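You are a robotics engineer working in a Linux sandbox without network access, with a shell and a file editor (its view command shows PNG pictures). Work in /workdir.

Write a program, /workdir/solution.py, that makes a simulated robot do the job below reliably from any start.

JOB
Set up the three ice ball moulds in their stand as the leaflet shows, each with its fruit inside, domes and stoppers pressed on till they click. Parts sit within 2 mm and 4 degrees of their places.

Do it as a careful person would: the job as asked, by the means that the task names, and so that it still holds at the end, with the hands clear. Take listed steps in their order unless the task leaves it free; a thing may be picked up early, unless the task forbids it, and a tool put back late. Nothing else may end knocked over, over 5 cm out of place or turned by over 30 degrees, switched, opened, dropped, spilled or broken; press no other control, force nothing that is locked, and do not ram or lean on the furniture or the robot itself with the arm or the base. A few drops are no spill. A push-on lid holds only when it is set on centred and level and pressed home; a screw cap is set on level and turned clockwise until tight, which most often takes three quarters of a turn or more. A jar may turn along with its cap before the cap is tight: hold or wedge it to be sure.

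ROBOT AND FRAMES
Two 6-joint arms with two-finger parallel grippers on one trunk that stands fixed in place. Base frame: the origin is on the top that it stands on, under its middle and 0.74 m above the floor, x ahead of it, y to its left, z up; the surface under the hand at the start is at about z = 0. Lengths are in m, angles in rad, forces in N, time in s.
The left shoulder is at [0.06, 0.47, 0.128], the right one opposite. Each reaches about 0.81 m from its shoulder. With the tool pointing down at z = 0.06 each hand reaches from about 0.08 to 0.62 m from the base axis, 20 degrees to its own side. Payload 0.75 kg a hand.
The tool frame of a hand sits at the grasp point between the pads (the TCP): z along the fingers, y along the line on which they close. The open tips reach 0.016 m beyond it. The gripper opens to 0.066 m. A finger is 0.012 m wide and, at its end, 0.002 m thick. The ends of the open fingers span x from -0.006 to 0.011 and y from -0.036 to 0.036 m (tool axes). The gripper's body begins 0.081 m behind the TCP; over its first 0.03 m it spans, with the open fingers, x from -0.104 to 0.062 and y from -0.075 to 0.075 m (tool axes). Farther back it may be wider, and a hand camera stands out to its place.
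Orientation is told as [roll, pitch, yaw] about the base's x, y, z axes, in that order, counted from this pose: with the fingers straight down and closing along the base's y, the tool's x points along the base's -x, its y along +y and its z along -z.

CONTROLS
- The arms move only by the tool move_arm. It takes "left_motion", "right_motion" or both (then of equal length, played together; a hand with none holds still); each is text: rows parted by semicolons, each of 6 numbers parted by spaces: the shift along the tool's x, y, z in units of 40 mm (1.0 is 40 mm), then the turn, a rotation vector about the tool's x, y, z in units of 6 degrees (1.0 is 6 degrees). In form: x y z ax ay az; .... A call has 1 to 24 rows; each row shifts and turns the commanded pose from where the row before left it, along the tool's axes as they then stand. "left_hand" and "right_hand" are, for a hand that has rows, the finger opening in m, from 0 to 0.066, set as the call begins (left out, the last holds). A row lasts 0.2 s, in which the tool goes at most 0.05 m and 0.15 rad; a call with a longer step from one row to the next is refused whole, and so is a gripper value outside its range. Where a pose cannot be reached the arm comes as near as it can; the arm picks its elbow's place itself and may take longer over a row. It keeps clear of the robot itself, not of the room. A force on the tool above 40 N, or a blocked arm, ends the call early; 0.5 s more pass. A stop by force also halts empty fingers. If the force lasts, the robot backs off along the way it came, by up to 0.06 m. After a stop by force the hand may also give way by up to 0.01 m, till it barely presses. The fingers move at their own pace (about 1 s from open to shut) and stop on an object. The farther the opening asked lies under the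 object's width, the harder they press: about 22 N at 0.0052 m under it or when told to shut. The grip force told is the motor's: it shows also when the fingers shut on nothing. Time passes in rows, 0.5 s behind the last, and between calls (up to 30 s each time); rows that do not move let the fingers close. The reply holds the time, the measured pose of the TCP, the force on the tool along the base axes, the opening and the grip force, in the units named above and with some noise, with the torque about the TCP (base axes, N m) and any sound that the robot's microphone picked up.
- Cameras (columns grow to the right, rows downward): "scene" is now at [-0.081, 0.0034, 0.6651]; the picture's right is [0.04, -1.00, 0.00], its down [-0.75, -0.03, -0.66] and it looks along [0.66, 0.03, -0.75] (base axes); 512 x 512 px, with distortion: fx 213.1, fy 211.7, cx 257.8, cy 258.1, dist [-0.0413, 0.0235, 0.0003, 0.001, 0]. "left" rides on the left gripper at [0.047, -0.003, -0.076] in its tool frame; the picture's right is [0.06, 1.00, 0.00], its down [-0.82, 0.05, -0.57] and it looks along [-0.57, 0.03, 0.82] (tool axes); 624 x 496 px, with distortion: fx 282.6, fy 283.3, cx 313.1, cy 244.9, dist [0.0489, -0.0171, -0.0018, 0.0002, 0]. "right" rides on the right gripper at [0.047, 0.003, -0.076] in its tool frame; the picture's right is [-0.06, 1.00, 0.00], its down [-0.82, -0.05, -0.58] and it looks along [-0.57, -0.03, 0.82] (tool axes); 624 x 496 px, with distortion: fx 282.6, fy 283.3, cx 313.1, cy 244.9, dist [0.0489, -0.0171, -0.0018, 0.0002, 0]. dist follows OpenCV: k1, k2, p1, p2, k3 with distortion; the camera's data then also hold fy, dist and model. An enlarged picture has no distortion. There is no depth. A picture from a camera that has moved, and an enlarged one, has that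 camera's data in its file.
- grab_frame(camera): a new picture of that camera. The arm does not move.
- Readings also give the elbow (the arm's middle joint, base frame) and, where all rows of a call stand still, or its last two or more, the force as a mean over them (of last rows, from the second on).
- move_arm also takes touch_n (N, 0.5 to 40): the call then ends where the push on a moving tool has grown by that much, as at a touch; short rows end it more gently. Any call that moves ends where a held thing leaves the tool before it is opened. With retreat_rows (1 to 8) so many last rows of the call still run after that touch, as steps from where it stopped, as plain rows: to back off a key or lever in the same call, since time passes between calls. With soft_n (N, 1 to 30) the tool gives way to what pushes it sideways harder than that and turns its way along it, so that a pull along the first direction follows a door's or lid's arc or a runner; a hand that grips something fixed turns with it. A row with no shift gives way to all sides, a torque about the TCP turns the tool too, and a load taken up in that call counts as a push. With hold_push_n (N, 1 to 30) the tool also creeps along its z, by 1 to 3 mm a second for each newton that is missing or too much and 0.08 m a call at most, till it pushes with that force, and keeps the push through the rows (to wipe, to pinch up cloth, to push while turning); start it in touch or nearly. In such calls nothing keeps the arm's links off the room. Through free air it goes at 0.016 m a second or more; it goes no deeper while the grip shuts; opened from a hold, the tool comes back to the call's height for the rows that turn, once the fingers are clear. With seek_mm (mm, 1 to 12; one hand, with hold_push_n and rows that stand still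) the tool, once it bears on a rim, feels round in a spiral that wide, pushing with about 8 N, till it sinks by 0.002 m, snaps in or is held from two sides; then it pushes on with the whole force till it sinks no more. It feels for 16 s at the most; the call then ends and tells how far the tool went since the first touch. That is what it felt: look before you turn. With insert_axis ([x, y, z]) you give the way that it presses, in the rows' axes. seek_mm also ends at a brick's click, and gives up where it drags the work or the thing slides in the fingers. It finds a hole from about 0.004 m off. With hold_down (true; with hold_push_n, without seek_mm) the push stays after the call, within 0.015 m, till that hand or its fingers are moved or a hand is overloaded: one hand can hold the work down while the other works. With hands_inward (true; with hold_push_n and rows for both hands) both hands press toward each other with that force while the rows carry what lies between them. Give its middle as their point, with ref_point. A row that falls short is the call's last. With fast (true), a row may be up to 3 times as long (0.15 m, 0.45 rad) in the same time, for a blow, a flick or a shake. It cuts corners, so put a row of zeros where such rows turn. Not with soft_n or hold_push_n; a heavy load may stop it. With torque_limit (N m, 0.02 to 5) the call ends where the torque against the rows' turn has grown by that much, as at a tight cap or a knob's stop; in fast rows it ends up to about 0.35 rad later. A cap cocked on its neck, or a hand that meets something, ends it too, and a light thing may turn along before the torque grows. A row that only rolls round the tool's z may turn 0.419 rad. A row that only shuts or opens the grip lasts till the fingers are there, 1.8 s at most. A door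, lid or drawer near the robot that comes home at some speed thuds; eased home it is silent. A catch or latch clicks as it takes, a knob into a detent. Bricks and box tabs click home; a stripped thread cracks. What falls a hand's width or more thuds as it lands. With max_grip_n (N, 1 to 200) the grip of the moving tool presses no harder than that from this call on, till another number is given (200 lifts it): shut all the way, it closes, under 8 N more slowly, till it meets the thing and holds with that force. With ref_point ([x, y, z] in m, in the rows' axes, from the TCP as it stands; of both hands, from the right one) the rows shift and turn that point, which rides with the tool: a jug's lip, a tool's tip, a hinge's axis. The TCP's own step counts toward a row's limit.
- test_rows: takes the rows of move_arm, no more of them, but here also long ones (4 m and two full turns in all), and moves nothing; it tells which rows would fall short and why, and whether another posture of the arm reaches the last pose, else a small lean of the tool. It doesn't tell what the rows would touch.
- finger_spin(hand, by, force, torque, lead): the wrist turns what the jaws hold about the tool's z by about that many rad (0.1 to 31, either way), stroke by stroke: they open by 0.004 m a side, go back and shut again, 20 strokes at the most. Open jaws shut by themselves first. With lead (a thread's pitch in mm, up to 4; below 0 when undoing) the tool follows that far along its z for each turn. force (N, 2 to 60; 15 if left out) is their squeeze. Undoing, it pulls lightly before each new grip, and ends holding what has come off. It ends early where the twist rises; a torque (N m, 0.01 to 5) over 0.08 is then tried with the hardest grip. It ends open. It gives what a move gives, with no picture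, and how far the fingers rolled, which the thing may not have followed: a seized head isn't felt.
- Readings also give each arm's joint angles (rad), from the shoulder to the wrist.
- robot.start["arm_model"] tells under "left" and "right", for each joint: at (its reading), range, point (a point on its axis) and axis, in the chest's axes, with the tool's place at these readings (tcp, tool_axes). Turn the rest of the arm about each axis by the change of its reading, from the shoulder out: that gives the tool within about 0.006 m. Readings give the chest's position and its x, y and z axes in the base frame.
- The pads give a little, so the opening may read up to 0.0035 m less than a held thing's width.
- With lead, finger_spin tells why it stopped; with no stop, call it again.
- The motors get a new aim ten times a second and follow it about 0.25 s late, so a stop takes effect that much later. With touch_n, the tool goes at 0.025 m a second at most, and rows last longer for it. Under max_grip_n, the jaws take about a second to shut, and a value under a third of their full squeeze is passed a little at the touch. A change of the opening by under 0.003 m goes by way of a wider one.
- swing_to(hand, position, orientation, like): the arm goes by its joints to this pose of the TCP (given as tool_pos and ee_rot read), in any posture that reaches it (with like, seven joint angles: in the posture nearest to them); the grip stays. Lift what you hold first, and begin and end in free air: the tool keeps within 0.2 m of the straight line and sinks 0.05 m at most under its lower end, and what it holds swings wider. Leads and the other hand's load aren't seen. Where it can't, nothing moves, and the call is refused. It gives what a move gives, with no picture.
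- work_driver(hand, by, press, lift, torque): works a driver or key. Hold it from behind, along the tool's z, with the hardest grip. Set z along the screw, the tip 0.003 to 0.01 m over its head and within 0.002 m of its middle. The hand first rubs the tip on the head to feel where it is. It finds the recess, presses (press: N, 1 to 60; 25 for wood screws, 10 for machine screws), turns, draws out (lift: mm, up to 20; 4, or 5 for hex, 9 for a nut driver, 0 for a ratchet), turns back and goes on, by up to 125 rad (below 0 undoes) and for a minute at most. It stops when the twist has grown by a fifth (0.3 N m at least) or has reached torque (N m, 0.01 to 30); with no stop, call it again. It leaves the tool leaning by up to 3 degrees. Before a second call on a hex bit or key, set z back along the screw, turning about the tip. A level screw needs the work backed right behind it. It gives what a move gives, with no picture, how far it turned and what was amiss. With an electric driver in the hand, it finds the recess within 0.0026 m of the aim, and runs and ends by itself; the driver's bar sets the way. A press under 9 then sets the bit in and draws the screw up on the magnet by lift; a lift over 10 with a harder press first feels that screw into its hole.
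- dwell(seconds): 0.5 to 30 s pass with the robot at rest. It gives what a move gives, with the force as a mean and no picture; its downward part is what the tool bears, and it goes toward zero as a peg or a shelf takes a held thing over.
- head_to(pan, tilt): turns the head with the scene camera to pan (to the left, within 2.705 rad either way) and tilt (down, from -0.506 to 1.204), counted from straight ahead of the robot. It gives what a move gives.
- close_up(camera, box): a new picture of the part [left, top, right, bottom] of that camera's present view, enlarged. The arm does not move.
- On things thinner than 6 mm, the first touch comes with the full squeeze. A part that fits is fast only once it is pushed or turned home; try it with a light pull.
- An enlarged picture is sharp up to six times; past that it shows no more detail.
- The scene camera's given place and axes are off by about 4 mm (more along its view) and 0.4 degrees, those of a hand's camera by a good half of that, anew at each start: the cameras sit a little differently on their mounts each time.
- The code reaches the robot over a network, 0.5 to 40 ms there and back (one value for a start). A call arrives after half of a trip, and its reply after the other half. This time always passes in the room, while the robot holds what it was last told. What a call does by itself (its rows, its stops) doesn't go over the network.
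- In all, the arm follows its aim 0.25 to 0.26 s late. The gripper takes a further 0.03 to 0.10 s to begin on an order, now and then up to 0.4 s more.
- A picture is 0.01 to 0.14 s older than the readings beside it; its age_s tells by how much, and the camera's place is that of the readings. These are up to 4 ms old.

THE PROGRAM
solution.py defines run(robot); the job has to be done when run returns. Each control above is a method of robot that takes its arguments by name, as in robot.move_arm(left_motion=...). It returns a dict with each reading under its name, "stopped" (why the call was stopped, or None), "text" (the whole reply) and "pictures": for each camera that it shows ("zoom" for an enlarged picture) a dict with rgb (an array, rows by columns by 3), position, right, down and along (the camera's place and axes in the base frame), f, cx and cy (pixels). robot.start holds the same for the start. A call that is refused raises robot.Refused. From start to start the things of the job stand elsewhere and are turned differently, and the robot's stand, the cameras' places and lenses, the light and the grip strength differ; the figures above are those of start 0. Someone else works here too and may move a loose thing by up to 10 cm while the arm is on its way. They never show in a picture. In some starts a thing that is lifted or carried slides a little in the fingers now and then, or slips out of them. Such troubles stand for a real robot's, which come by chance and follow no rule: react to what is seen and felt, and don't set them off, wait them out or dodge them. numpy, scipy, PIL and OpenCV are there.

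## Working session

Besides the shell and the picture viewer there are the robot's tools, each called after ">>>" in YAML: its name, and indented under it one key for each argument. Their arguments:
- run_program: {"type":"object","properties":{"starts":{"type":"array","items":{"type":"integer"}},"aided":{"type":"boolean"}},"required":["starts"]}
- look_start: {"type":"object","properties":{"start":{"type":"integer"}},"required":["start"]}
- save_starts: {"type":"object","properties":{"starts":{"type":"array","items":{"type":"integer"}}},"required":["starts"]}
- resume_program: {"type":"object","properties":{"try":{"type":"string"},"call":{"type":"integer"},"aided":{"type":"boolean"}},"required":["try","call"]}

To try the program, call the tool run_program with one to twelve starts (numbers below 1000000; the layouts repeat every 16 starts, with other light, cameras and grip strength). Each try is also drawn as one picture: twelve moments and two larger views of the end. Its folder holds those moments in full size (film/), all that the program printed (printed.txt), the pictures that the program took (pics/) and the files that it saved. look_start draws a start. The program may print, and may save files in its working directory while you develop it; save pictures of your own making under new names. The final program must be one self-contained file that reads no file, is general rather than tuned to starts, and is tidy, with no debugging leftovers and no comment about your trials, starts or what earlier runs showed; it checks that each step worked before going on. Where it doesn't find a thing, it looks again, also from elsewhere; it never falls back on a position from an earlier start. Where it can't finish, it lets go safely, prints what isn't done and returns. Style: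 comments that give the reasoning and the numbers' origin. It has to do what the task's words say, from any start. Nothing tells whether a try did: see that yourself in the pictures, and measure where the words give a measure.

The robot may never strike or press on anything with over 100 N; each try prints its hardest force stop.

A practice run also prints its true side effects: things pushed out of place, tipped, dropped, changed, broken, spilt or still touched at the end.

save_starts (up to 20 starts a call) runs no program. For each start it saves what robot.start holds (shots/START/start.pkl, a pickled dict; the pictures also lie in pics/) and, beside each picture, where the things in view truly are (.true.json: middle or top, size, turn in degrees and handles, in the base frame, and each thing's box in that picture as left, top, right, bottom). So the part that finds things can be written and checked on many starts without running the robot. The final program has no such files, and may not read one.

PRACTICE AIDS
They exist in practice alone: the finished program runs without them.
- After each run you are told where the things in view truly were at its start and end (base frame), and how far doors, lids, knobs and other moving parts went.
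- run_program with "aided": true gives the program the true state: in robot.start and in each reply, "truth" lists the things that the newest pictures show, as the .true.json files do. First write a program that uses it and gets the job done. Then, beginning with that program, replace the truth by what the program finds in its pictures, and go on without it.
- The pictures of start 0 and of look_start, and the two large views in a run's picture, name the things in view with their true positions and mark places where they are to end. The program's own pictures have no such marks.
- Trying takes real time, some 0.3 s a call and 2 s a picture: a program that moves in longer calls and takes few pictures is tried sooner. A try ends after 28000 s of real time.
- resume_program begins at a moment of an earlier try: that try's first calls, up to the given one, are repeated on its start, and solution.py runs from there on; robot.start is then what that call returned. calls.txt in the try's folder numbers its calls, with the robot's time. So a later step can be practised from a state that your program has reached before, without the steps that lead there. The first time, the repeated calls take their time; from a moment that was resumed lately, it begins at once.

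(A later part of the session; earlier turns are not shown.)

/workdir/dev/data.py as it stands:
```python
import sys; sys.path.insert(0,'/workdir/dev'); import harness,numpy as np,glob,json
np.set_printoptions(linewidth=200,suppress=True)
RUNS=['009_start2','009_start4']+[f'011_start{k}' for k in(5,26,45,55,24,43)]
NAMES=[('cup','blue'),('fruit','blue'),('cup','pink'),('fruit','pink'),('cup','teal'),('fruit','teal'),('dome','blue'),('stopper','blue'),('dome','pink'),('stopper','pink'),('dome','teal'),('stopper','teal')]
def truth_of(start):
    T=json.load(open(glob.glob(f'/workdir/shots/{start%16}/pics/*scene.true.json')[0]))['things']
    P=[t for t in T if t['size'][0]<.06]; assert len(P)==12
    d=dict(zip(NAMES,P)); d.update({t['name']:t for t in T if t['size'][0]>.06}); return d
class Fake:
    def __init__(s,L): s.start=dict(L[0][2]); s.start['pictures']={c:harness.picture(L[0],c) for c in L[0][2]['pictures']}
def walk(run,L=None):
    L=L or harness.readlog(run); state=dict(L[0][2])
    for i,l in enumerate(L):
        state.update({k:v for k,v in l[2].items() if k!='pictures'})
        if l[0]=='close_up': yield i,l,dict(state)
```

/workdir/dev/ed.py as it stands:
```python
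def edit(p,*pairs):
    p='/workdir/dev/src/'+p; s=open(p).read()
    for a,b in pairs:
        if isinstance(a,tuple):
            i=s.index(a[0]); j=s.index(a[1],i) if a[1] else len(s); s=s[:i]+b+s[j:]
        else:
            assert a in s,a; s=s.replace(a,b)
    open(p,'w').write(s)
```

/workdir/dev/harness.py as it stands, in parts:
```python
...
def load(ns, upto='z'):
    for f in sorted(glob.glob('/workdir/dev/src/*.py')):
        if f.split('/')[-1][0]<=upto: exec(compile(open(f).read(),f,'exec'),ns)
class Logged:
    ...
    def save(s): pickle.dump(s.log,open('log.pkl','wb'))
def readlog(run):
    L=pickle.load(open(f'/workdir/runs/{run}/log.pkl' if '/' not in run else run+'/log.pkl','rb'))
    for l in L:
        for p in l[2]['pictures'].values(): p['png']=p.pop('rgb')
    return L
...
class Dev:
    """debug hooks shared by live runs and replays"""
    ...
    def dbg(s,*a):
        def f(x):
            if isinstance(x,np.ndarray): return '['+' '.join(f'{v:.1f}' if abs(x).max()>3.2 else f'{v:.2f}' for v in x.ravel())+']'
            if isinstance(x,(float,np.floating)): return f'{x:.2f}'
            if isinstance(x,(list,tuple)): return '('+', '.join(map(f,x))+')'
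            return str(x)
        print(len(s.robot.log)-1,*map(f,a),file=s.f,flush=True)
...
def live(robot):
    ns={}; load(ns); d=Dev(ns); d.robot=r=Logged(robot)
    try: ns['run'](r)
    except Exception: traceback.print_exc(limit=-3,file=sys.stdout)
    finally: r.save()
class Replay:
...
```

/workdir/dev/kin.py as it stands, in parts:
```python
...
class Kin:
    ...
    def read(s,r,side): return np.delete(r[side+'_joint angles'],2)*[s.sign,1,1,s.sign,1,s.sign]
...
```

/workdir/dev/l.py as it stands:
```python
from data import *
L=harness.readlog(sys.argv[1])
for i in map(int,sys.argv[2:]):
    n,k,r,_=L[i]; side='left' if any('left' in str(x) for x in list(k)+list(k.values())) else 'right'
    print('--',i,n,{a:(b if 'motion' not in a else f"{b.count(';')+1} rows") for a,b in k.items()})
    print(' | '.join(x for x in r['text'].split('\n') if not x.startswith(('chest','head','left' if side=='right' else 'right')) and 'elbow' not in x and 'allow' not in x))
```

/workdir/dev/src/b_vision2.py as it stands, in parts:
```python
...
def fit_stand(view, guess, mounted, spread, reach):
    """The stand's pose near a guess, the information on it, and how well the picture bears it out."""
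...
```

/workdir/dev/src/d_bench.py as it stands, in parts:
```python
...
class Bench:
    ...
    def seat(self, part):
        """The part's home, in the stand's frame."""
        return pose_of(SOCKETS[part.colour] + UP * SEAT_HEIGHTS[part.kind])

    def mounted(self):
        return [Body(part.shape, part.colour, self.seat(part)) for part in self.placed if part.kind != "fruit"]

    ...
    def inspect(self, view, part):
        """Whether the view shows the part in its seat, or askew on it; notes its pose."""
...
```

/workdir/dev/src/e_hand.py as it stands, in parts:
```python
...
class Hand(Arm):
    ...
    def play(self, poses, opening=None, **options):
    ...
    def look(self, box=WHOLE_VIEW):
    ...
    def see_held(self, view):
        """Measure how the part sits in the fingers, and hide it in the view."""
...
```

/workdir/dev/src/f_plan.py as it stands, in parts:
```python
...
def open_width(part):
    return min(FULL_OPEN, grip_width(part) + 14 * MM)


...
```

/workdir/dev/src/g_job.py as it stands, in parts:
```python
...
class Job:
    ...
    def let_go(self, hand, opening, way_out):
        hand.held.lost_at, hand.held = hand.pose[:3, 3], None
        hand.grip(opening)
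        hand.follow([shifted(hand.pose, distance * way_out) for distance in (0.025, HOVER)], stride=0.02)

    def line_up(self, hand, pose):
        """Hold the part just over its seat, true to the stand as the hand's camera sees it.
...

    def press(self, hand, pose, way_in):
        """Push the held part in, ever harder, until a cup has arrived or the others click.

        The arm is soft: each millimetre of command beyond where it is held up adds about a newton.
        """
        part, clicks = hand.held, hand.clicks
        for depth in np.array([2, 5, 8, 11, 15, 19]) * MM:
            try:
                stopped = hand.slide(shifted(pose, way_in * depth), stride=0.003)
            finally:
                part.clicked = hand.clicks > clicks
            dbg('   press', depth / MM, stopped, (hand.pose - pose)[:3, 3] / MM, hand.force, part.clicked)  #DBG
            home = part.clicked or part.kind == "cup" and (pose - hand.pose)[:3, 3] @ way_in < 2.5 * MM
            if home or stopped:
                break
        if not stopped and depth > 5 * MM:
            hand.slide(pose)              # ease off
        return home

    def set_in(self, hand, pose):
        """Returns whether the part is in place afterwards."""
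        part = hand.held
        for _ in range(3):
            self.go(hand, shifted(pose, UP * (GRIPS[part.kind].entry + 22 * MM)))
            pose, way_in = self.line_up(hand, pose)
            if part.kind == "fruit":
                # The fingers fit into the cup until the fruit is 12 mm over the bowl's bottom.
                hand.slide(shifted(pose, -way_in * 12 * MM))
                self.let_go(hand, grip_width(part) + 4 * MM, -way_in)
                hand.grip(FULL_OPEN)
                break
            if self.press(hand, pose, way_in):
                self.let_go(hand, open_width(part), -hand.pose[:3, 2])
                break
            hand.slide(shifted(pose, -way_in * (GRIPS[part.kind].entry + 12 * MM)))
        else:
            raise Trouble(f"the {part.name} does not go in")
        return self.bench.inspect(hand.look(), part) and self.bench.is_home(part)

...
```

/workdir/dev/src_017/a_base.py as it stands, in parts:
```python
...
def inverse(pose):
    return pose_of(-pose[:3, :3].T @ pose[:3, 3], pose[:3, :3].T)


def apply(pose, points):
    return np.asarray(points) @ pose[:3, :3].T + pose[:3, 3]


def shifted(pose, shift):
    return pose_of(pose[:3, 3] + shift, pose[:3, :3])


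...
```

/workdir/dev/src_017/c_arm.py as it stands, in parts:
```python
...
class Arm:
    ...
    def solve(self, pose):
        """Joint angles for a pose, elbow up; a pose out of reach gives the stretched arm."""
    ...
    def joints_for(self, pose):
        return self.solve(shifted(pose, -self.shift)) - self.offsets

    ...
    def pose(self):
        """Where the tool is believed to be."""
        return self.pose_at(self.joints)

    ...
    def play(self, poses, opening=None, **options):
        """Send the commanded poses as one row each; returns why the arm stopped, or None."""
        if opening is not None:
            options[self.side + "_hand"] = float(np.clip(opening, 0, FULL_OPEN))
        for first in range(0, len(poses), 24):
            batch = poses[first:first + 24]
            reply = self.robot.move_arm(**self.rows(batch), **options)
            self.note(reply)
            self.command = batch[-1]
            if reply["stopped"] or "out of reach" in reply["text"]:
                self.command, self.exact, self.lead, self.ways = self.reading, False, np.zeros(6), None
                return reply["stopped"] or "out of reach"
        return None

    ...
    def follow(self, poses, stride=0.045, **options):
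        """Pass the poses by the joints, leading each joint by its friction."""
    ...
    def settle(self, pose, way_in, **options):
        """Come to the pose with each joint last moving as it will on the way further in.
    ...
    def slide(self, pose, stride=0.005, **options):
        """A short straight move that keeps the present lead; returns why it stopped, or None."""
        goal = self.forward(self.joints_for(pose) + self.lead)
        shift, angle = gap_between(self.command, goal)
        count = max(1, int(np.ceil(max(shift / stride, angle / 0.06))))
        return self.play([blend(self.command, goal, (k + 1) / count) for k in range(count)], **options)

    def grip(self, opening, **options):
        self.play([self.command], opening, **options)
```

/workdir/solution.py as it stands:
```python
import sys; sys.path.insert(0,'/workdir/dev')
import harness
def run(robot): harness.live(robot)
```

```bash
cd /workdir/runs/018_start2; grep -v "  ways\|^[0-9]* cal \|fingers" dbg.txt | cut -c1-170 | awk '/== blue stopper/,0' | head -90; grep "press\|doubt" dbg.txt | cut -c1-120
```

```text
310 == blue stopper
311  plan right 2.25 tilt 30.00 lean 30.00 [0.84 0.29 1.95 0.38 1.24 -2.42]
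314   sight ((1.20, blue stopper, 11, 2))
314   spot [-2.68 1.81 -0.01] 1.78
315  plan right 2.25 tilt 30.00 lean 30.00 [0.84 0.29 1.96 0.38 1.24 -2.42]
317   near 0.84 [1.05 -0.93 0.23] miss [1.14 0.64 -0.80]
318   down None [0.30 0.18 0.73] [0.90 -0.20 1.40]
319   width 16.20 17.60
321   rock [0.12 2.07 -0.08]
321   held (0.78, 0.78, 0.77, 0.77, 0.09, 0.08, 0.77) [-0.83 -0.07 -0.49] [0.00 0.04 -0.00]
322  seat 1.27 [1.21 0.69 1.04 0.05 0.84 -0.06]
326   rock [-0.11 0.56 0.07]
326   held (0.58, 0.58, 0.57, 0.57, 0.17, 0.18, 0.57) [-0.01 0.11 0.04] [-0.02 0.03 0.01]
326   line 0.60 [-0.88 -0.15 -0.93] [-0.19 -0.18 -0.04] miss [-1.87 -0.41 -1.75] 0.46
328   rock [0.03 0.91 -0.02]
328   held (0.36, 0.36, 0.36, 0.36, 0.20, 0.15, 0.36) [-0.09 -0.03 0.15] [-0.01 0.02 0.00]
328   line 0.57 [1.03 0.32 0.27] [0.07 -0.37 0.11] miss [-1.04 -0.09 -1.24] 0.22
330   rock [-0.09 0.72 0.05]
330   held (0.35, 0.35, 0.35, 0.35, 0.15, 0.16, 0.35) [-0.01 0.01 0.03] [-0.00 0.02 0.00]
330   line 0.58 [0.04 0.02 0.54] [0.08 -0.33 0.25] miss [-0.55 1.15 -0.39] 0.39
332   rock [-0.00 0.62 0.00]
332   held (0.39, 0.39, 0.38, 0.39, 0.17, 0.11, 0.39) [0.02 -0.02 -0.04] [-0.00 0.02 0.00]
332   line 0.58 [0.15 -0.06 -0.13] [0.06 -0.23 0.25] miss [0.74 0.37 0.61] 0.18
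333    press 2.00 None [0.83 0.76 0.49] [0.20 0.90 3.10] False
334    press 5.00 None [1.06 1.19 -1.27] [0.5 -1.6 5.8] True
337    hole 0.22
337   seat? 0.55 [0.41 2.38 -1.60] [0.0 3.5 0.0]
342    hole -0.25
342    on seat 0.81 0.81
342    on seat 0.81 0.81
342 == pink stopper
345   sight ((1.15, pink stopper, 1, 81))
345   spot [1.24 0.22 -0.66] 81.39
346  plan right 5.94 tilt 40.00 lean 50.00 [0.35 0.77 1.26 0.30 1.69 0.52]
348   sight ((1.22, pink stopper, 1, 91))
348   spot [-1.11 0.21 -0.23] 90.91
349  plan right 5.55 tilt 40.00 lean 50.00 [0.36 0.77 1.26 0.29 1.69 0.51]
351   near 0.83 [1.07 -0.62 0.66] miss [0.41 -0.07 -3.16]
352   down None [-0.84 -0.58 1.01] [5.6 2.5 -2.6]
353   width 16.30 17.60
355   rock [0.09 0.63 -0.11]
355   held (0.68, 0.68, 0.67, 0.68, 0.56, 0.56, 0.60) [-0.14 -0.10 -0.43] [0.00 0.02 -0.00]
356  seat 3.24 [0.90 0.71 1.18 0.89 1.25 -1.68]
357 !! the right arm was stopped on its way: out of reach
358  relay (3.50, [0.18 -0.03 0.03])
362 !! the right arm was stopped on its way: out of reach
363 !! the right arm was stopped on its way: out of reach
364 !! the right arm was stopped on its way: out of reach
365 !! the right arm was stopped on its way: out of reach
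366 !! the right arm was stopped on its way: out of reach
367 !! the right arm was stopped on its way: out of reach
368 !! the right arm was stopped on its way: out of reach
369 !! the right arm was stopped on its way: out of reach
370 !! the right arm was stopped on its way: out of reach
59    press 2.00 None [0.28 0.55 1.11] [0.8 0.1 6.3] False
84    press 2.00 None [0.44 0.78 0.15] [-0.3 0.1 5.9] False
110    press 2.00 None [-0.67 -0.84 -0.46] [0.00 -1.80 3.20] False
219    press 2.00 None [-2.3 2.6 6.9] [2.2 7.2 4.3] False
220    press 5.00 None [-2.4 2.9 7.4] [2.4 6.2 6.1] False
221    press 8.00 None [-2.0 3.7 7.5] [1.1 4.6 6.1] False
222    press 11.00 None [-2.0 3.8 7.6] [1.3 4.2 7.9] False
223    press 15.00 None [-1.9 3.9 7.4] [-0.5 1.3 10.4] False
224    press 19.00 None [-2.1 4.5 6.8] [0.0 1.3 10.4] False
238    press 2.00 None [-1.4 -0.1 3.5] [3.7 6.4 0.9] False
239    press 5.00 None [0.02 -0.12 2.76] [1.7 6.7 1.9] False
240    press 8.00 None [0.12 0.12 2.01] [2.3 5.5 4.6] True
269    press 2.00 None [0.1 1.3 4.9] [-0.8 -2.7 9.8] False
270    press 5.00 None [0.0 1.2 4.2] [-1.2 -2.1 15.6] False
271    press 8.00 None [-0.1 1.0 3.8] [-1.2 -3.2 17.4] False
272    press 11.00 None [0.0 1.4 4.1] [-1.6 -4.8 16.7] False
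273    press 15.00 None [1.11 1.56 0.43] [-1.1 -2.2 16.7] True
301    press 2.00 None [0.09 0.39 0.80] [0.5 0.4 4.2] False
302    press 5.00 None [-0.02 0.14 -0.37] [-0.5 -2.1 11.6] True
333    press 2.00 None [0.83 0.76 0.49] [0.20 0.90 3.10] False
334    press 5.00 None [1.06 1.19 -1.27] [0.5 -1.6 5.8] True
```

```bash
cd /workdir/dev; python3 l.py 018_start2 357 358 359 360 361 362 363 | cut -c1-700; grep -B12 -A12 "^219 " ../runs/018_start2/dbg.txt | grep -v held | cut -c1-150;  python3 - <<'E'
import cv2,numpy as np
R='../runs/018_start0/dbg/'
ims=[cv2.imread(R+f'{n}.jpg') for n in (376,381,471,473,113,141)]
c=[cv2.resize(i[130:480,290:640],None,fx=1.5,fy=1.5) for i in ims[:4]]+[cv2.resize(i[0:600,170:770],(525,525)) for i in ims[4:]]
cv2.imwrite('../view/a.png',np.vstack([np.hstack(c[:3]),np.hstack(c[3:])]))
E
```

```text
-- 357 move_arm {'right_motion': '24 rows'}
time: 468.5 | right_tool_pos: [0.4423, -0.2579, 0.1863] | right_ee_rot: [-0.009, 0.635, -0.235] | right_ft_force: [-2.4, -0.4, -4.4] | right_moment: [0.34, -0.96, -0.44] | right_gripper_width: 0.0163 | right_gripper_force: 28.6 | right_joint angles: [0.358, 0.667, 0.0, 0.838, 0.4, 2.154, 0.723] | right hand out of reach, approached as far as the arm can: row 7 (row 7: joint 5 at its end (1 is at the shoulder); short by 0.005 m and 0.0 rad)
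-- 358 test_rows {'right_motion': '6 rows'}
every row is in reach
-- 359 move_arm {'right_motion': '2 rows'}
time: 469.6 | right_tool_pos: [0.4421, -0.2559, 0.1926] | right_ee_rot: [0.012, 0.627, -0.227] | right_ft_force: [-0.9, 1.3, -4.2] | right_moment: [0.44, -0.93, -0.44] | right_gripper_width: 0.0163 | right_gripper_force: 28.7 | right_joint angles: [0.358, 0.658, 0.0, 0.827, 0.412, 2.154, 0.728] | right hand out of reach, approached as far as the arm can: row 2 (row 2: joint 5 at its end (1 is at the shoulder); short by 0.04 m and 0.0 rad)
-- 360 move_arm {'right_motion': '24 rows', 'touch_n': 6}
time: 470.8 | right_tool_pos: [0.4408, -0.2578, 0.1913] | right_ee_rot: [0.009, 0.63, -0.22] | right_ft_force: [-4.8, -2.2, -1.8] | right_moment: [0.03, -0.17, -0.08] | right_gripper_width: 0.0163 | right_gripper_force: 29.0 | right_joint angles: [0.358, 0.653, 0.0, 0.845, 0.403, 2.152, 0.714] | stopped in row 3 (right hand): the force on the tool changed by as much as was asked; the commanded pose now lies on the row's line, as far along as the tool got
-- 361 move_arm {'right_motion': '1 rows', 'right_hand': 0.0316}
time: 471.9 | right_tool_pos: [0.4409, -0.2577, 0.1913] | right_ee_rot: [0.009, 0.63, -0.22] | right_ft_force: [-1.2, 0.4, -0.5] | right_mean force: [-2.41, -0.89, -1.24] | right_moment: [-0.01, -0.02, 0.02] | right_gripper_width: 0.0313 | right_gripper_force: 0.0 | right_joint angles: [0.358, 0.653, 0.0, 0.843, 0.405, 2.152, 0.716] | heard: thud
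-- 362 move_arm {'right_motion': '5 rows'}
time: 473.0 | right_tool_pos: [0.4462, -0.2526, 0.2051] | right_ee_rot: [0.047, 0.59, -0.215] | right_ft_force: [-6.9, -1.9, -5.0] | right_moment: [0.41, -0.96, -0.43] | right_gripper_width: 0.0313 | right_gripper_force: 0.0 | right_joint angles: [0.358, 0.649, 0.0, 0.789, 0.421, 2.15, 0.74] | right hand out of reach, approached as far as the arm can: row 3 (row 3: joint 5 at its end (1 is at the shoulder); short by 0.014 m and 0.0 rad)
-- 363 move_arm {'right_motion': '2 rows'}
time: 473.9 | right_tool_pos: [0.4478, -0.251, 0.2092] | right_ee_rot: [0.061, 0.578, -0.211] | right_ft_force: [-4.4, -0.7, -4.2] | right_moment: [0.46, -1.1, -0.51] | right_gripper_width: 0.0313 | right_gripper_force: 0.0 | right_joint angles: [0.358, 0.649, 0.0, 0.771, 0.424, 2.15, 0.745] | right hand out of reach, approached as far as the arm can: row 2 (row 2: joint 5 at its end (1 is at the shoulder); short by 0.039 m and 0.0 rad)
204   spot [0.30 0.40 2.12] 0.58
205  plan right 1.88 tilt 20.15 lean 20.00 [0.52 -0.45 2.66 0.40 0.75 -1.26]
207   near 0.93 [0.37 0.47 -0.04] miss [0.03 1.14 1.65]
208   down None [0.17 -0.41 -0.48] [0.20 -0.40 1.80]
209   width 20.90 22.00
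212  seat 1.45 [1.22 0.89 0.68 0.01 1.19 -0.04]
212   ways (265, 292, 255)
216   line 0.54 [-0.23 -0.13 -0.12] [-0.86 -0.23 -0.03] miss [-0.7 -2.2 -6.9] 0.48
218   line 0.57 [-0.50 -1.40 -0.29] [-1.18 0.26 -0.16] miss [-0.72 0.46 -0.52] 0.56
219    press 2.00 None [-2.3 2.6 6.9] [2.2 7.2 4.3] False
220    press 5.00 None [-2.4 2.9 7.4] [2.4 6.2 6.1] False
221    press 8.00 None [-2.0 3.7 7.5] [1.1 4.6 6.1] False
222    press 11.00 None [-2.0 3.8 7.6] [1.3 4.2 7.9] False
223    press 15.00 None [-1.9 3.9 7.4] [-0.5 1.3 10.4] False
224    press 19.00 None [-2.1 4.5 6.8] [0.0 1.3 10.4] False
226   ways (25, 110, 113)
229   line 0.52 [-0.10 0.36 -1.16] [0.21 0.68 -0.37] miss [-2.4 -3.9 -4.8] 3.83
231   line 0.57 [0.19 -0.61 -0.84] [-0.81 0.34 -0.12] miss [-0.95 1.36 -2.63] 0.97
233   line 0.60 [0.74 -0.36 0.31] [-0.85 0.20 -0.17] miss [-0.63 1.79 2.64] 0.71
```

View /workdir/view/a.png

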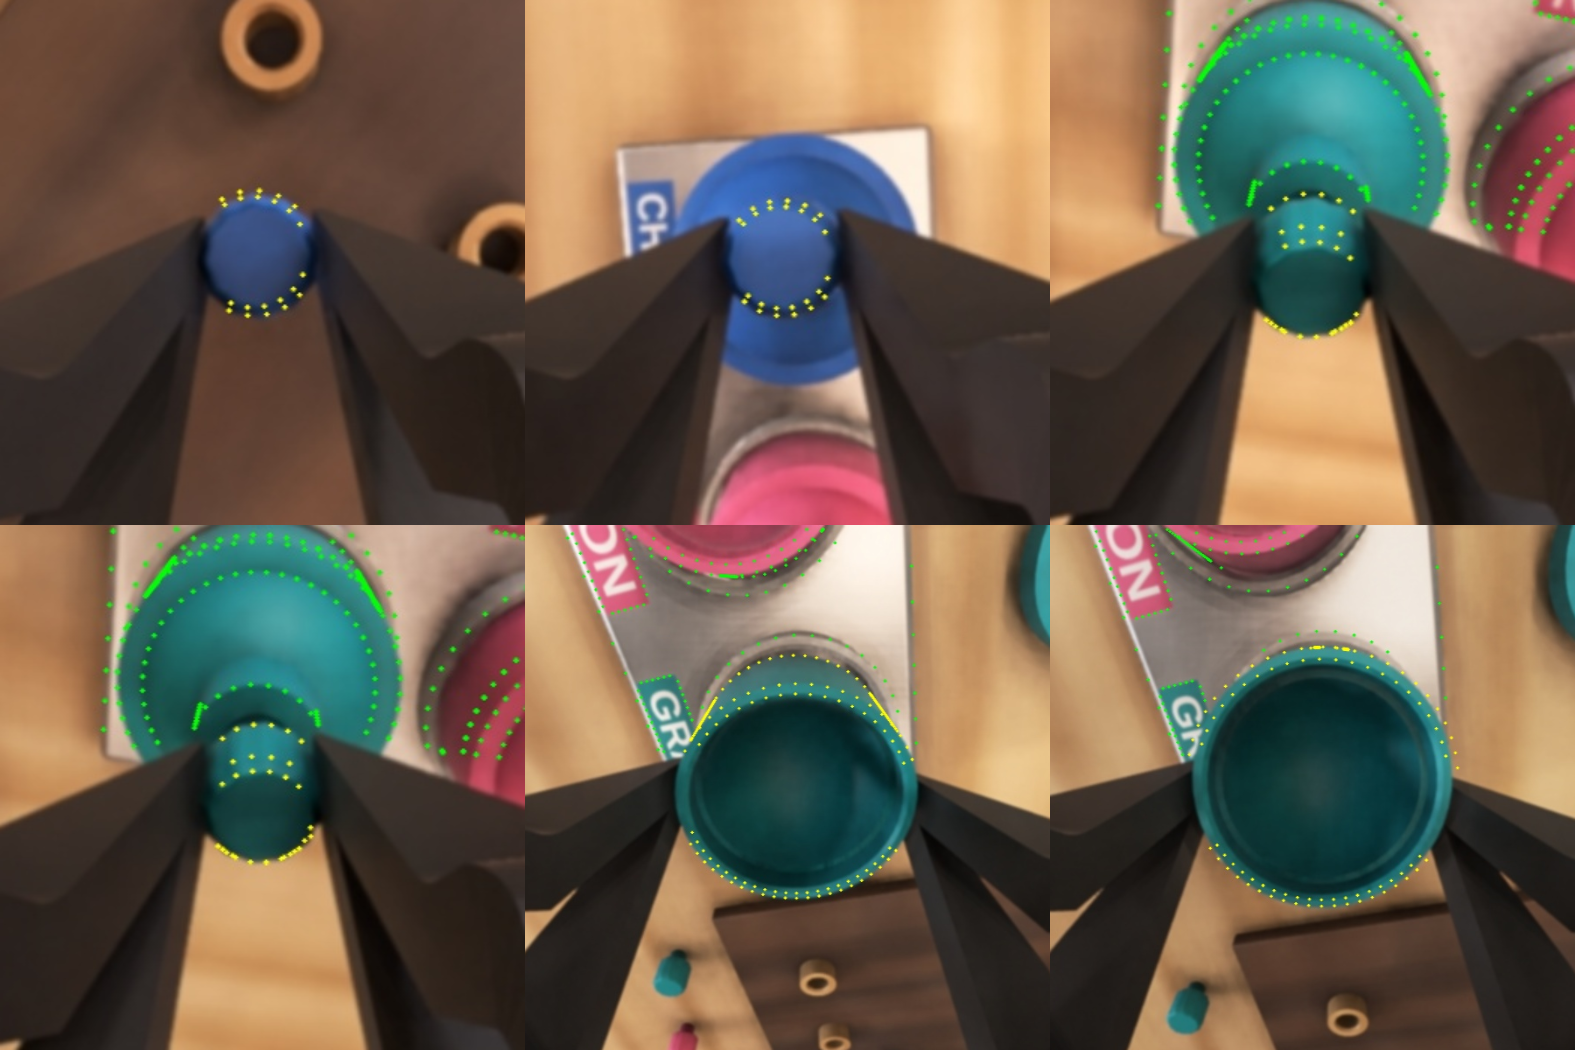

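```bash
cd /workdir/dev; sed -n 112,116p ../runs/018_start0/calls.txt | cut -c1-150; python3 - <<'E'
import glob
src=''.join(open(f).read() for f in sorted(glob.glob('/workdir/dev/src/*.py')))
for r in ('018_start0','018_start2'): open(f'/workdir/runs/{r}/src.txt','w').write(src)
s=open('harness.py').read()
s=s.replace('''    ns={}; load(ns); d=Dev(ns); d.robot=r=Logged(robot)
''','''    ns={}; load(ns); d=Dev(ns); d.robot=r=Logged(robot); open('src.txt','w').write(source())
''')
s+='''
import types
def source(): return ''.join(open(f).read() for f in sorted(glob.glob('/workdir/dev/src/*.py')))
def module(text=None):
    m=types.ModuleType('sol'); sys.modules['sol']=m
    if text is None: load(m.__dict__)
    else: exec(compile(text,'src.txt','exec'),m.__dict__)
    return m.__dict__
class Enough(BaseException): pass
def snapshots(run,calls,hook=None):
    """replay a run with its own source; pickle the job as it stands just before each call+1"""
    ns=module(open(f'/workdir/runs/{run}/src.txt').read()); ns['dbg']=ns['show']=lambda *a,**k:None
    r=Replay(readlog(run)); job=ns['Job'](r); nxt=r._next; os.makedirs('/workdir/dev/snap',exist_ok=True)
    def step(name):
        n=len(r.log)-1
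        if n in calls:
            f=sys._getframe(); loc={}
            while f:
                if f.f_code.co_filename=='src.txt': loc.setdefault(f.f_code.co_name,{k:v for k,v in f.f_locals.items() if isinstance(v,(np.ndarray,float,int,ns['Part'],ns['Hand']))})
                f=f.f_back
            p=pickle.Pickler(open(f'/workdir/dev/snap/{run}_{n}.pkl','wb')); p.persistent_id=lambda o:'robot' if o is r else None; p.dump((job,loc))
            if n==max(calls): raise Enough
        return nxt(name)
    r._next=step
    if hook: hook(ns,job,r)
    try: job.do()
    except Enough: pass
def restore(run,call,robot,out='.'):
    ns=module(); d=Dev(ns,out); d.robot=robot
    u=pickle.Unpickler(open(f'/workdir/dev/snap/{run}_{call}.pkl','rb')); u.persistent_load=lambda i:robot
    job,loc=u.load(); return ns,job,loc
def resume(robot,run,call,fn):
    r=Logged(robot); ns,job,loc=restore(run,call,r)
    try: fn(ns,job,loc,r)
    except Exception: traceback.print_exc(limit=-3,file=sys.stdout)
    finally: r.save()
if __name__=='__main__': snapshots(sys.argv[1],[int(a) for a in sys.argv[2:]])
'''
open('harness.py','w').write(s)
E
(python3 harness.py 018_start0 113 126 141 &  python3 harness.py 018_start2 218 268 356; wait); ls snap
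cat > x1.py <<'E'
import sys; sys.path.insert(0,'/workdir/dev')
import harness, numpy as np
RUN,CALL='018_start0',113
def fn(ns,job,loc,r):
    globals().update({k:v for k,v in ns.items() if k!='run'})
    L=loc['press']; hand,pose,way=L['hand'],L['pose'],L['way_in']; part=hand.held; bench=job.bench
    print('ways',hand.ways,'dq per 10mm',((hand.joints_for(shifted(pose,0.01*way))-hand.joints_for(pose))*1000).round(1))
    stand=bench.stand; q0=hand.joints.copy(); c0=hand.solve(hand.command)
    for h in (18,16,14,12,10,8,5,2,-2):
        hand.slide(shifted(pose,-way*h*MM),stride=0.003)
        view=hand.look(); hand.see_held(view)
        stand,_,q=fit_stand(view,stand,bench.mounted(),[0.003]*3+[0.012]*3,0.004)
        now=hand.pose@hand.grasp; miss=apply(inverse(stand@bench.seat(part)),now[:3,3])
        t=[x for x in r.log[-1][2]['truth'] if x['name']=='mould cup' and x['middle'][1]<0][0]
        print(h,'miss',(miss/MM).round(1),'axis',((now[:2,2]-stand[:2,2])/DEG).round(1),'read',((hand.pose-pose)[:3,3]/MM).round(1),'F',hand.force,'dq',((hand.joints-q0)*1000).round(),'dc',((hand.solve(hand.command)-c0)*1000).round(),t['middle'])
    print(t)
def run(robot): harness.resume(robot,RUN,CALL,fn)
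E
cp x1.py ../solution.py
```

```text
112 174.7 s move_arm
113 174.7 s close_up
114 177.0 s move_arm
115 178.0 s move_arm
116 178.9 s move_arm
018_start0_113.pkl
018_start0_126.pkl
018_start0_141.pkl
018_start2_218.pkl
018_start2_268.pkl
018_start2_356.pkl
```

>>> resume_program:
  try: "018_start0"
  call: 113
  aided: true

```text
start 0: the program ran to its end; ended at 176 s after 2 calls; force stops 0; side effects: ice teal cup is still touched; picture: runs/019_start0/film.png
truly, at the start (base frame, m): mould cup middle [0.421, 0.399, 0.029], turned -146.0 degrees; cherry middle [0.178, 0.232, 0.011], turned -111.0 degrees; mould cup middle [0.245, 0.399, 0.026], turned -146.0 degrees; melon ball middle [0.306, 0.237, 0.023], turned 162.0 degrees; mould cup middle [0.182, 0.12, 0.018], turned 166.0 degrees; green grape middle [0.366, 0.114, 0.01], turned -134.0 degrees; mould dome middle [0.21, -0.314, 0.027], turned -20.0 degrees; mould stopper middle [0.304, -0.255, 0.023], turned 77.0 degrees; mould dome middle [0.299, -0.375, 0.021], turned -9.0 degrees; mould stopper middle [0.171, -0.212, 0.012], turned -44.0 degrees; mould dome middle [0.386, 0.007, 0.021], turned 32.0 degrees; mould stopper middle [0.193, -0.14, 0.012], turned 128.0 degrees; fruit board middle [0.353, 0.331, 0.007], turned -93.0 degrees; ice mould stand middle [0.28, 0.05, 0.012], turned -90.0 degrees; dome board middle [0.325, -0.218, 0.01], turned -90.0 degrees; ice ball moulds leaflet middle [0.584, 0.04, 0.133], turned -93.0 degrees
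truly, at the end (base frame, m): mould cup middle [0.285, 0.126, 0.028], turned 169.0 degrees; cherry middle [0.178, 0.232, 0.011], turned -111.0 degrees; mould cup middle [0.286, 0.05, 0.028], turned 154.0 degrees; melon ball middle [0.306, 0.237, 0.023], turned 162.0 degrees; mould cup middle [0.285, -0.026, 0.044], turned 136.0 degrees; green grape middle [0.366, 0.114, 0.01], turned -134.0 degrees; mould dome middle [0.21, -0.314, 0.027], turned -20.0 degrees; mould stopper middle [0.304, -0.255, 0.023], turned 77.0 degrees; mould dome middle [0.299, -0.375, 0.021], turned -9.0 degrees; mould stopper middle [0.171, -0.212, 0.012], turned -44.0 degrees; mould dome middle [0.386, 0.007, 0.021], turned 32.0 degrees; mould stopper middle [0.193, -0.14, 0.012], turned 128.0 degrees; ice mould stand middle [0.28, 0.05, 0.012], turned -90.0 degrees; dome board middle [0.325, -0.218, 0.01], turned -90.0 degrees; ice ball moulds leaflet middle [0.584, 0.04, 0.133], turned -93.0 degrees; fruit board middle [0.353, 0.331, 0.007], turned -93.0 degrees
ways [ 1  1  1  1 -1  1] dq per 10mm [ -0.3   8.3  18.4  -0.1 -26.7   0.1]
Traceback (most recent call last):
  File "/workdir/dev/harness.py", line 88, in resume
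    try: fn(ns,job,loc,r)
         ~~^^^^^^^^^^^^^^
  File "solution.py", line 14, in fn
    t=[x for x in r.log[-1][2]['truth'] if x['name']=='mould cup' and x['middle'][1]<0][0]
                                                                      ~^^^^^^^^^^
KeyError: 'middle'
```

```bash
cd /workdir/dev; python3 -c "
import harness
L=harness.readlog('019_start0'); print(L[-1][2]['truth'][:3]); print(L[-1][2].keys())"
```

```text
[{'name': 'mould cup', 'centre': [0.285, 0.126, 0.028], 'size': [0.057, 0.057, 0.036], 'yaw': 169.0, 'tilt': 0, 'foot_top_z': [0.01, 0.046]}, {'name': 'cherry', 'centre': [0.178, 0.232, 0.011], 'size': [0.022, 0.022, 0.022], 'yaw': -111.0, 'tilt': 0, 'foot_top_z': [0.0, 0.022]}, {'name': 'mould cup', 'centre': [0.286, 0.05, 0.028], 'size': [0.057, 0.057, 0.036], 'yaw': 154.0, 'tilt': 0, 'foot_top_z': [0.01, 0.046]}]
dict_keys(['stopped', 'text', '1.03 times; it has an f, cx and cy of its own', 'truth', 'pictures'])
```

```bash
cd /workdir/dev; sed -i "s/x\['middle'\]/x['centre']/; s/t\['middle'\]/t['centre'],t['tilt']/; /^    print(t)/d" x1.py; cp x1.py ../solution.py
```

```text
(no output)
```

>>> resume_program:
  try: "018_start0"
  call: 113
  aided: true

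```text
start 0: the program ran to its end; ended at 184 s after 18 calls; force stops 0; side effects: ice teal cup is still touched; picture: runs/020_start0/film.png
truly, at the start (base frame, m): mould cup middle [0.421, 0.399, 0.029], turned -146.0 degrees; cherry middle [0.178, 0.232, 0.011], turned -111.0 degrees; mould cup middle [0.245, 0.399, 0.026], turned -146.0 degrees; melon ball middle [0.306, 0.237, 0.023], turned 162.0 degrees; mould cup middle [0.182, 0.12, 0.018], turned 166.0 degrees; green grape middle [0.366, 0.114, 0.01], turned -134.0 degrees; mould dome middle [0.21, -0.314, 0.027], turned -20.0 degrees; mould stopper middle [0.304, -0.255, 0.023], turned 77.0 degrees; mould dome middle [0.299, -0.375, 0.021], turned -9.0 degrees; mould stopper middle [0.171, -0.212, 0.012], turned -44.0 degrees; mould dome middle [0.386, 0.007, 0.021], turned 32.0 degrees; mould stopper middle [0.193, -0.14, 0.012], turned 128.0 degrees; fruit board middle [0.353, 0.331, 0.007], turned -93.0 degrees; ice mould stand middle [0.28, 0.05, 0.012], turned -90.0 degrees; dome board middle [0.325, -0.218, 0.01], turned -90.0 degrees; ice ball moulds leaflet middle [0.584, 0.04, 0.133], turned -93.0 degrees
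truly, at the end (base frame, m): mould cup middle [0.285, 0.125, 0.028], turned 169.0 degrees; cherry middle [0.178, 0.232, 0.011], turned -111.0 degrees; mould cup middle [0.286, 0.05, 0.028], turned 154.0 degrees; melon ball middle [0.306, 0.237, 0.023], turned 162.0 degrees; mould cup middle [0.286, -0.027, 0.029], turned 136.0 degrees; green grape middle [0.366, 0.114, 0.01], turned -134.0 degrees; mould dome middle [0.21, -0.314, 0.027], turned -20.0 degrees; mould stopper middle [0.304, -0.255, 0.023], turned 77.0 degrees; mould dome middle [0.299, -0.375, 0.021], turned -9.0 degrees; mould stopper middle [0.171, -0.212, 0.012], turned -44.0 degrees; mould dome middle [0.386, 0.007, 0.021], turned 32.0 degrees; mould stopper middle [0.193, -0.14, 0.012], turned 128.0 degrees; ice mould stand middle [0.28, 0.05, 0.012], turned -90.0 degrees; dome board middle [0.325, -0.218, 0.01], turned -90.0 degrees; ice ball moulds leaflet middle [0.584, 0.04, 0.133], turned -93.0 degrees; fruit board middle [0.353, 0.331, 0.007], turned -93.0 degrees
ways [ 1  1  1  1 -1  1] dq per 10mm [ -0.3   8.3  18.4  -0.1 -26.7   0.1]
18 miss [-1.1  0.3 15.9] axis [ 0.3 -0.5] read [-0.7 -0.1 17.1] F [-2.3  5.3  0. ] dq [ 1.  4. -3. -0.  1.  2.] dc [ 1.  3. -4. -1. -1.  1.] [0.285, -0.026, 0.044] 1
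16 miss [-0.2  0.6 17.7] axis [-0.5 -0.8] read [-1.   0.5 16. ] F [-1.7  2.5  0.6] dq [ 1.  4.  1.  0. -1.  2.] dc [ 1.  4.  1. -1. -6.  1.] [0.285, -0.026, 0.043] 1
14 miss [ 0.6 -0.9 17.7] axis [-0.9 -0.5] read [-0.3 -0.7 15. ] F [ 0.8 -0.1  0.5] dq [ 1.  6.  1. -0. -8.  3.] dc [  1.   5.   5.  -1. -12.   1.] [0.286, -0.027, 0.043] 1
12 miss [ 0.9 -1.3 15.3] axis [-0.9 -0.3] read [ 0.1 -1.3 13.1] F [ 1.2 -2.8  0.9] dq [  1.   7.   5.   0. -18.   3.] dc [  1.   6.  10.  -1. -18.   1.] [0.286, -0.027, 0.041] 1
10 miss [ 1.  -1.3 14.3] axis [-1.  -0.4] read [ 0.3 -1.2 12.1] F [-0.5 -0.2  1.4] dq [  1.   7.   8.   2. -20.   2.] dc [  1.   8.  14.  -1. -23.   1.] [0.286, -0.027, 0.04] 1
8 miss [ 1.  -1.3 14.2] axis [-0.9 -0.4] read [ 0.1 -0.7 11.5] F [-1.6  2.7  7.2] dq [  1.   7.  10.   2. -20.   2.] dc [  1.   9.  18.  -1. -29.   1.] [0.286, -0.027, 0.04] 1
5 miss [ 0.9 -1.3 14. ] axis [-1.  -0.2] read [ 0.4 -1.1 12.2] F [-1.8  1.2 12.5] dq [  2.   2.  17.  -1. -29.   4.] dc [  1.  11.  24.  -1. -37.   2.] [0.286, -0.027, 0.039] 1
2 miss [ 0.8 -1.2 13.8] axis [-0.9 -0.1] read [ 0.3 -0.6 11.6] F [-3.1  4.3 13.9] dq [  2.   2.  19.  -1. -29.   4.] dc [  1.  13.  30.  -1. -46.   2.] [0.286, -0.027, 0.039] 1
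-2 miss [ 0.6 -1.1  3.2] axis [-0.1  1.4] read [-0.1 -0.5  1.6] F [-1.2  3.3  3. ] dq [  2.  13.  32.  -1. -48.   2.] dc [  1.  16.  38.  -1. -56.   2.] [0.286, -0.027, 0.029] 2
```

```bash
cd /workdir/dev; cat > x1.py <<'E'
import sys; sys.path.insert(0,'/workdir/dev')
import harness, numpy as np
RUN,CALL='018_start0',113
def fn(ns,job,loc,r):
    globals().update({k:v for k,v in ns.items() if k!='run'})
    L=loc['press']; hand,pose,way=L['hand'],L['pose'],L['way_in']; part=hand.held; bench=job.bench
    def truth():
        view=hand.look(); t=[x for x in r.log[-1][2]['truth'] if x['name']=='mould cup' and x['centre'][1]<0][0]
        return t['centre'],t['tilt']
    for k,off in enumerate([(0,0),(1,-2),(-1,2),(2,1),(-2,-1)]):
        if k:
            hand.follow([shifted(hand.pose,0.03*UP)]); job.go(hand,shifted(pose,0.036*UP)); pose,way=job.line_up(hand,pose)
        p=shifted(pose,np.r_[off,0]*MM)
        if k: hand.settle(shifted(p,-way*18*MM),way)
        hand.slide(shifted(p,-way*10*MM),stride=0.003)
        print(off,'before',((hand.pose-pose)[:3,3]/MM).round(1),hand.force,truth()); t0=r.log[-2][2]['time']
        hand.play([hand.command]*2,hold_push_n=8,seek_mm=4,insert_axis=(hand.pose[:3,:3].T@way).tolist())
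        hand.command,hand.exact,hand.lead,hand.ways=hand.reading,False,np.zeros(6),None
        rep=r.log[-1][2]; print('   ',round(rep['time']-t0,1),rep['stopped'],'|',rep['text'].split('joint angles')[-1].split('head pan')[-1][-330:].replace('\n',' ')[-(330 if k==0 else 200):])
        print('    after',((hand.pose-pose)[:3,3]/MM).round(1),hand.force,truth())
def run(robot): harness.resume(robot,RUN,CALL,fn)
E
cp x1.py ../solution.py
```

```text
(no output)
```

>>> resume_program:
  try: "018_start0"
  call: 113
  aided: true

```text
start 0: the program ran to its end; ended at 291 s after 60 calls; force stops 0; side effects: ice teal cup is still touched; picture: runs/021_start0/film.png
truly, at the start (base frame, m): mould cup middle [0.421, 0.399, 0.029], turned -146.0 degrees; cherry middle [0.178, 0.232, 0.011], turned -111.0 degrees; mould cup middle [0.245, 0.399, 0.026], turned -146.0 degrees; melon ball middle [0.306, 0.237, 0.023], turned 162.0 degrees; mould cup middle [0.182, 0.12, 0.018], turned 166.0 degrees; green grape middle [0.366, 0.114, 0.01], turned -134.0 degrees; mould dome middle [0.21, -0.314, 0.027], turned -20.0 degrees; mould stopper middle [0.304, -0.255, 0.023], turned 77.0 degrees; mould dome middle [0.299, -0.375, 0.021], turned -9.0 degrees; mould stopper middle [0.171, -0.212, 0.012], turned -44.0 degrees; mould dome middle [0.386, 0.007, 0.021], turned 32.0 degrees; mould stopper middle [0.193, -0.14, 0.012], turned 128.0 degrees; fruit board middle [0.353, 0.331, 0.007], turned -93.0 degrees; ice mould stand middle [0.28, 0.05, 0.012], turned -90.0 degrees; dome board middle [0.325, -0.218, 0.01], turned -90.0 degrees; ice ball moulds leaflet middle [0.584, 0.04, 0.133], turned -93.0 degrees
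truly, at the end (base frame, m): mould cup middle [0.285, 0.125, 0.028], turned 169.0 degrees; cherry middle [0.178, 0.232, 0.011], turned -111.0 degrees; mould cup middle [0.286, 0.05, 0.028], turned 154.0 degrees; melon ball middle [0.306, 0.237, 0.023], turned 162.0 degrees; mould cup middle [0.285, -0.027, 0.028], turned 136.0 degrees; green grape middle [0.366, 0.114, 0.01], turned -134.0 degrees; mould dome middle [0.21, -0.314, 0.027], turned -20.0 degrees; mould stopper middle [0.304, -0.255, 0.023], turned 77.0 degrees; mould dome middle [0.299, -0.375, 0.021], turned -9.0 degrees; mould stopper middle [0.171, -0.212, 0.012], turned -44.0 degrees; mould dome middle [0.386, 0.007, 0.021], turned 32.0 degrees; mould stopper middle [0.193, -0.14, 0.012], turned 128.0 degrees; ice mould stand middle [0.28, 0.05, 0.012], turned -90.0 degrees; dome board middle [0.325, -0.218, 0.01], turned -90.0 degrees; ice ball moulds leaflet middle [0.584, 0.04, 0.133], turned -93.0 degrees; fruit board middle [0.353, 0.331, 0.007], turned -93.0 degrees
(0, 0) before [ 1.1 -1.4 11.6] [-0.2  0.4  8.8] ([0.286, -0.028, 0.04], 1)
    7.0 stopped in row 2 (left hand): it sank and bears again, or is held from two sides; the commanded pose is now the measured one | , tilt: [0.042, 0.848] stopped in row 2 (left hand): it sank and bears again, or is held from two sides; the commanded pose is now the measured one
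    after [ 1.3  0.8 -0.5] [ 0.7 -2.4  4.6] ([0.286, -0.026, 0.028], 0)
(1, -2) before [ 2.5 -2.2 15.7] [-1.3  1.8 13.9] ([0.286, -0.028, 0.04], 1)
    7.4 stopped in row 2 (left hand): it sank and bears again, or is held from two sides; the commanded pose is now the measured one | , tilt: [0.042, 0.848] stopped in row 2 (left hand): it sank and bears again, or is held from two sides; the commanded pose is now the measured one
    after [2.2 0.2 3.6] [ 1.4 -4.1  5.4] ([0.285, -0.026, 0.028], 0)
(-1, 2) before [ 0.   1.3 12.6] [-0.6  0.5  3. ] ([0.284, -0.026, 0.039], 2)
    17.6 None | , tilt: [0.042, 0.848]
    after [0.9 1.1 1.6] [-5.6 11.  10.1] ([0.285, -0.026, 0.028], 1)
(2, 1) before [ 3.   0.5 11.1] [0.  0.1 0.9] ([0.286, -0.026, 0.036], 1)
    17.6 None | , tilt: [0.042, 0.848]
    after [2.2 0.3 3. ] [-7.5 13.2 11.7] ([0.285, -0.026, 0.029], 1)
(-2, -1) before [-0.9 -0.8 11.4] [ 0.1 -0.1  2.4] ([0.284, -0.027, 0.039], 0)
    3.4 stopped in row 2 (left hand): it sank and bears again, or is held from two sides; the commanded pose is now the measured one | , tilt: [0.042, 0.848] stopped in row 2 (left hand): it sank and bears again, or is held from two sides; the commanded pose is now the measured one
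    after [-0.1 -0.4  0.3] [ 0.9 -3.1  5. ] ([0.285, -0.027, 0.028], 1)
```

```bash
cd /workdir/dev; python3 - <<'E'
from ed import edit
edit('c_arm.py',
('''            if reply["stopped"] or "out of reach" in reply["text"]:
''','''            if reply["stopped"] or "out of reach" in reply["text"] or "hold_push_n" in options:
'''),
('''                return reply["stopped"] or "out of reach"
''','''                return reply["stopped"] or "it is not where it was sent"
'''),
('''    def grip(self''','''    def seek(self, way_in, force):
        """Feel round in a spiral until the held thing sinks in, and then push it home."""
        self.play([self.command] * 2, hold_push_n=force, seek_mm=4, insert_axis=(self.pose[:3, :3].T @ way_in).tolist())

    def grip(self'''))
edit('g_job.py',
(('    def press(self','    def set_in'),
'''    def press(self, hand, pose, way_in):
        """Push the held part in until a cup has arrived or the others click; returns whether so."""
        part, clicks = hand.held, hand.clicks

        def height():
            return (pose - hand.pose)[:3, 3] @ way_in

        def is_home():
            # A cup that is caught on its socket's rim stands 11 mm high or more.
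            return hand.clicks > clicks or part.kind == "cup" and height() < 5.5 * MM

        try:
            # The arm is soft: each millimetre that it is held up adds about a newton.
            for aim in np.arange(GRIPS[part.kind].entry - 3 * MM, -6.5 * MM, -4 * MM):
                stopped = hand.slide(shifted(pose, -way_in * aim), stride=0.003)
                dbg('   press', aim / MM, stopped, (hand.pose - pose)[:3, 3] / MM, hand.force, is_home())  #DBG
                if stopped or hand.clicks > clicks or height() > aim + 4 * MM or part.kind == "cup" and height() < 1.5 * MM:
                    break
            # Silicone clings to a chamfer, and more force would only rock the part in the pads.
            for force in (10, 16):
                if not is_home():
                    hand.seek(way_in, force)
                    dbg('   seek', force, (hand.pose - pose)[:3, 3] / MM, hand.force, is_home(), self.robot.log[-1][2]['stopped'])  #DBG
        finally:
            part.clicked = hand.clicks > clicks
        return is_home()

'''))
E
(python3 harness.py 018_start0 414 443 475 298 &  python3 harness.py 018_start2 332; wait)
cat > x1.py <<'E'
import sys; sys.path.insert(0,'/workdir/dev')
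import harness, numpy as np, json
RUN,CALL,OFF=json.load(open('/workdir/dev/x1.json'))
def fn(ns,job,loc,r):
    globals().update({k:v for k,v in ns.items() if k!='run'}); ns['dbg']=lambda *a:print(*[np.round(x,1) if isinstance(x,(float,np.ndarray)) else x for x in a])
    L=loc['press']; hand,pose,way=L['hand'],L['pose'],L['way_in']; part=hand.held; bench=job.bench
    if any(OFF):
        pose=shifted(pose,np.r_[OFF,0]*MM); hand.settle(shifted(pose,-way*(GRIPS[part.kind].entry+4*MM)),way)
    print(job.press(hand,pose,way)); job.let_go(hand,open_width(part),-hand.pose[:3,2]); print(bench.inspect(hand.look(),part))
def run(robot): harness.resume(robot,RUN,CALL,fn)
E
cp x1.py ../solution.py; echo '["018_start2",218,[0,0]]' > x1.json
```

```text
Looking again: the teal cup does not go in.
Looking again: the blue stopper cannot be made out in the hand.
```

>>> resume_program:
  try: "018_start2"
  call: 218

```text
start 2: the program ran to its end; ended at 309 s after 6 calls; force stops 0; side effects: none; picture: runs/022_start2/film.png
truly, at the start (base frame, m): mould cup middle [0.211, 0.279, 0.026], turned -91.0 degrees; cherry middle [0.321, 0.343, 0.022], turned 35.0 degrees; mould cup middle [0.399, 0.121, 0.018], turned -32.0 degrees; melon ball middle [0.315, 0.281, 0.023], turned -96.0 degrees; mould cup middle [0.413, 0.474, 0.018], turned 62.0 degrees; green grape middle [0.191, 0.207, 0.01], turned 12.0 degrees; mould dome middle [0.214, -0.322, 0.032], turned -14.0 degrees; mould stopper middle [0.221, -0.193, 0.023], turned 82.0 degrees; mould dome middle [0.304, -0.319, 0.032], turned -144.0 degrees; mould stopper middle [0.416, -0.275, 0.009], turned -98.0 degrees; mould dome middle [0.183, 0.022, 0.021], turned -76.0 degrees; mould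 stopper middle [0.447, -0.174, 0.012], turned -155.0 degrees; ice mould stand middle [0.28, 0.05, 0.012], turned -90.0 degrees; dome board middle [0.3, -0.227, 0.01], turned -97.0 degrees; ice ball moulds leaflet middle [0.562, 0.08, 0.133], turned -89.0 degrees; fruit board middle [0.325, 0.318, 0.007], turned -90.0 degrees
truly, at the end (base frame, m): mould cup middle [0.285, 0.126, 0.028], turned -98.0 degrees; cherry middle [0.286, 0.126, 0.027], turned -16.0 degrees; mould cup middle [0.285, 0.051, 0.028], turned -2.0 degrees; melon ball middle [0.285, 0.051, 0.028], turned -126.0 degrees; mould cup middle [0.285, -0.025, 0.028], turned -61.0 degrees; green grape middle [0.285, -0.025, 0.026], turned -32.0 degrees; mould dome middle [0.285, 0.126, 0.06], turned -31.0 degrees; mould stopper middle [0.221, -0.193, 0.023], turned 82.0 degrees; mould dome middle [0.304, -0.319, 0.032], turned -144.0 degrees; mould dome middle [0.183, 0.022, 0.021], turned -76.0 degrees; ice mould stand middle [0.28, 0.05, 0.012], turned -90.0 degrees; fruit board middle [0.325, 0.318, 0.007], turned -90.0 degrees; ice ball moulds leaflet middle [0.562, 0.08, 0.133], turned -89.0 degrees; dome board middle [0.3, -0.227, 0.01], turned -97.0 degrees; checked tea towel middle [0.267, 0.7, 0.019], its own corners [[0.354, 0.665, 0.01], [0.28, 0.741, 0.001], [0.174, 0.782, 0.001], [0.284, 0.634, 0.042]], 20% lying open; cocktail napkin middle [0.105, 0.698, 0.015], its own corners [[0.082, 0.72, 0.004], [0.071, 0.82, 0.001], [0.094, 0.636, 0.033], [0.187, 0.652, 0.001]], 32% lying open
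   press 4.0 None [-2.4  1.2  7.9] [2.8 8.2 0.1] False
   press 0.0 None [-2.5  2.1  8. ] [3.2 8.1 2.9] False
   seek 10 [ 0.4 -1.2  0.4] [-2.2 -5.4 -2.3] True stopped in row 2 (right hand): it sank and bears again, or is held from two sides; the commanded pose is now the measured one
True
   on seat 0.8 0.8
  seat? 0.6 [-0.9  0.6 -3.1] [1.5 2.6 0.4]
True
```

```bash
cd /workdir/dev; echo '["018_start0",443,[2.5,1]]' > x1.json
```

```text
(no output)
```

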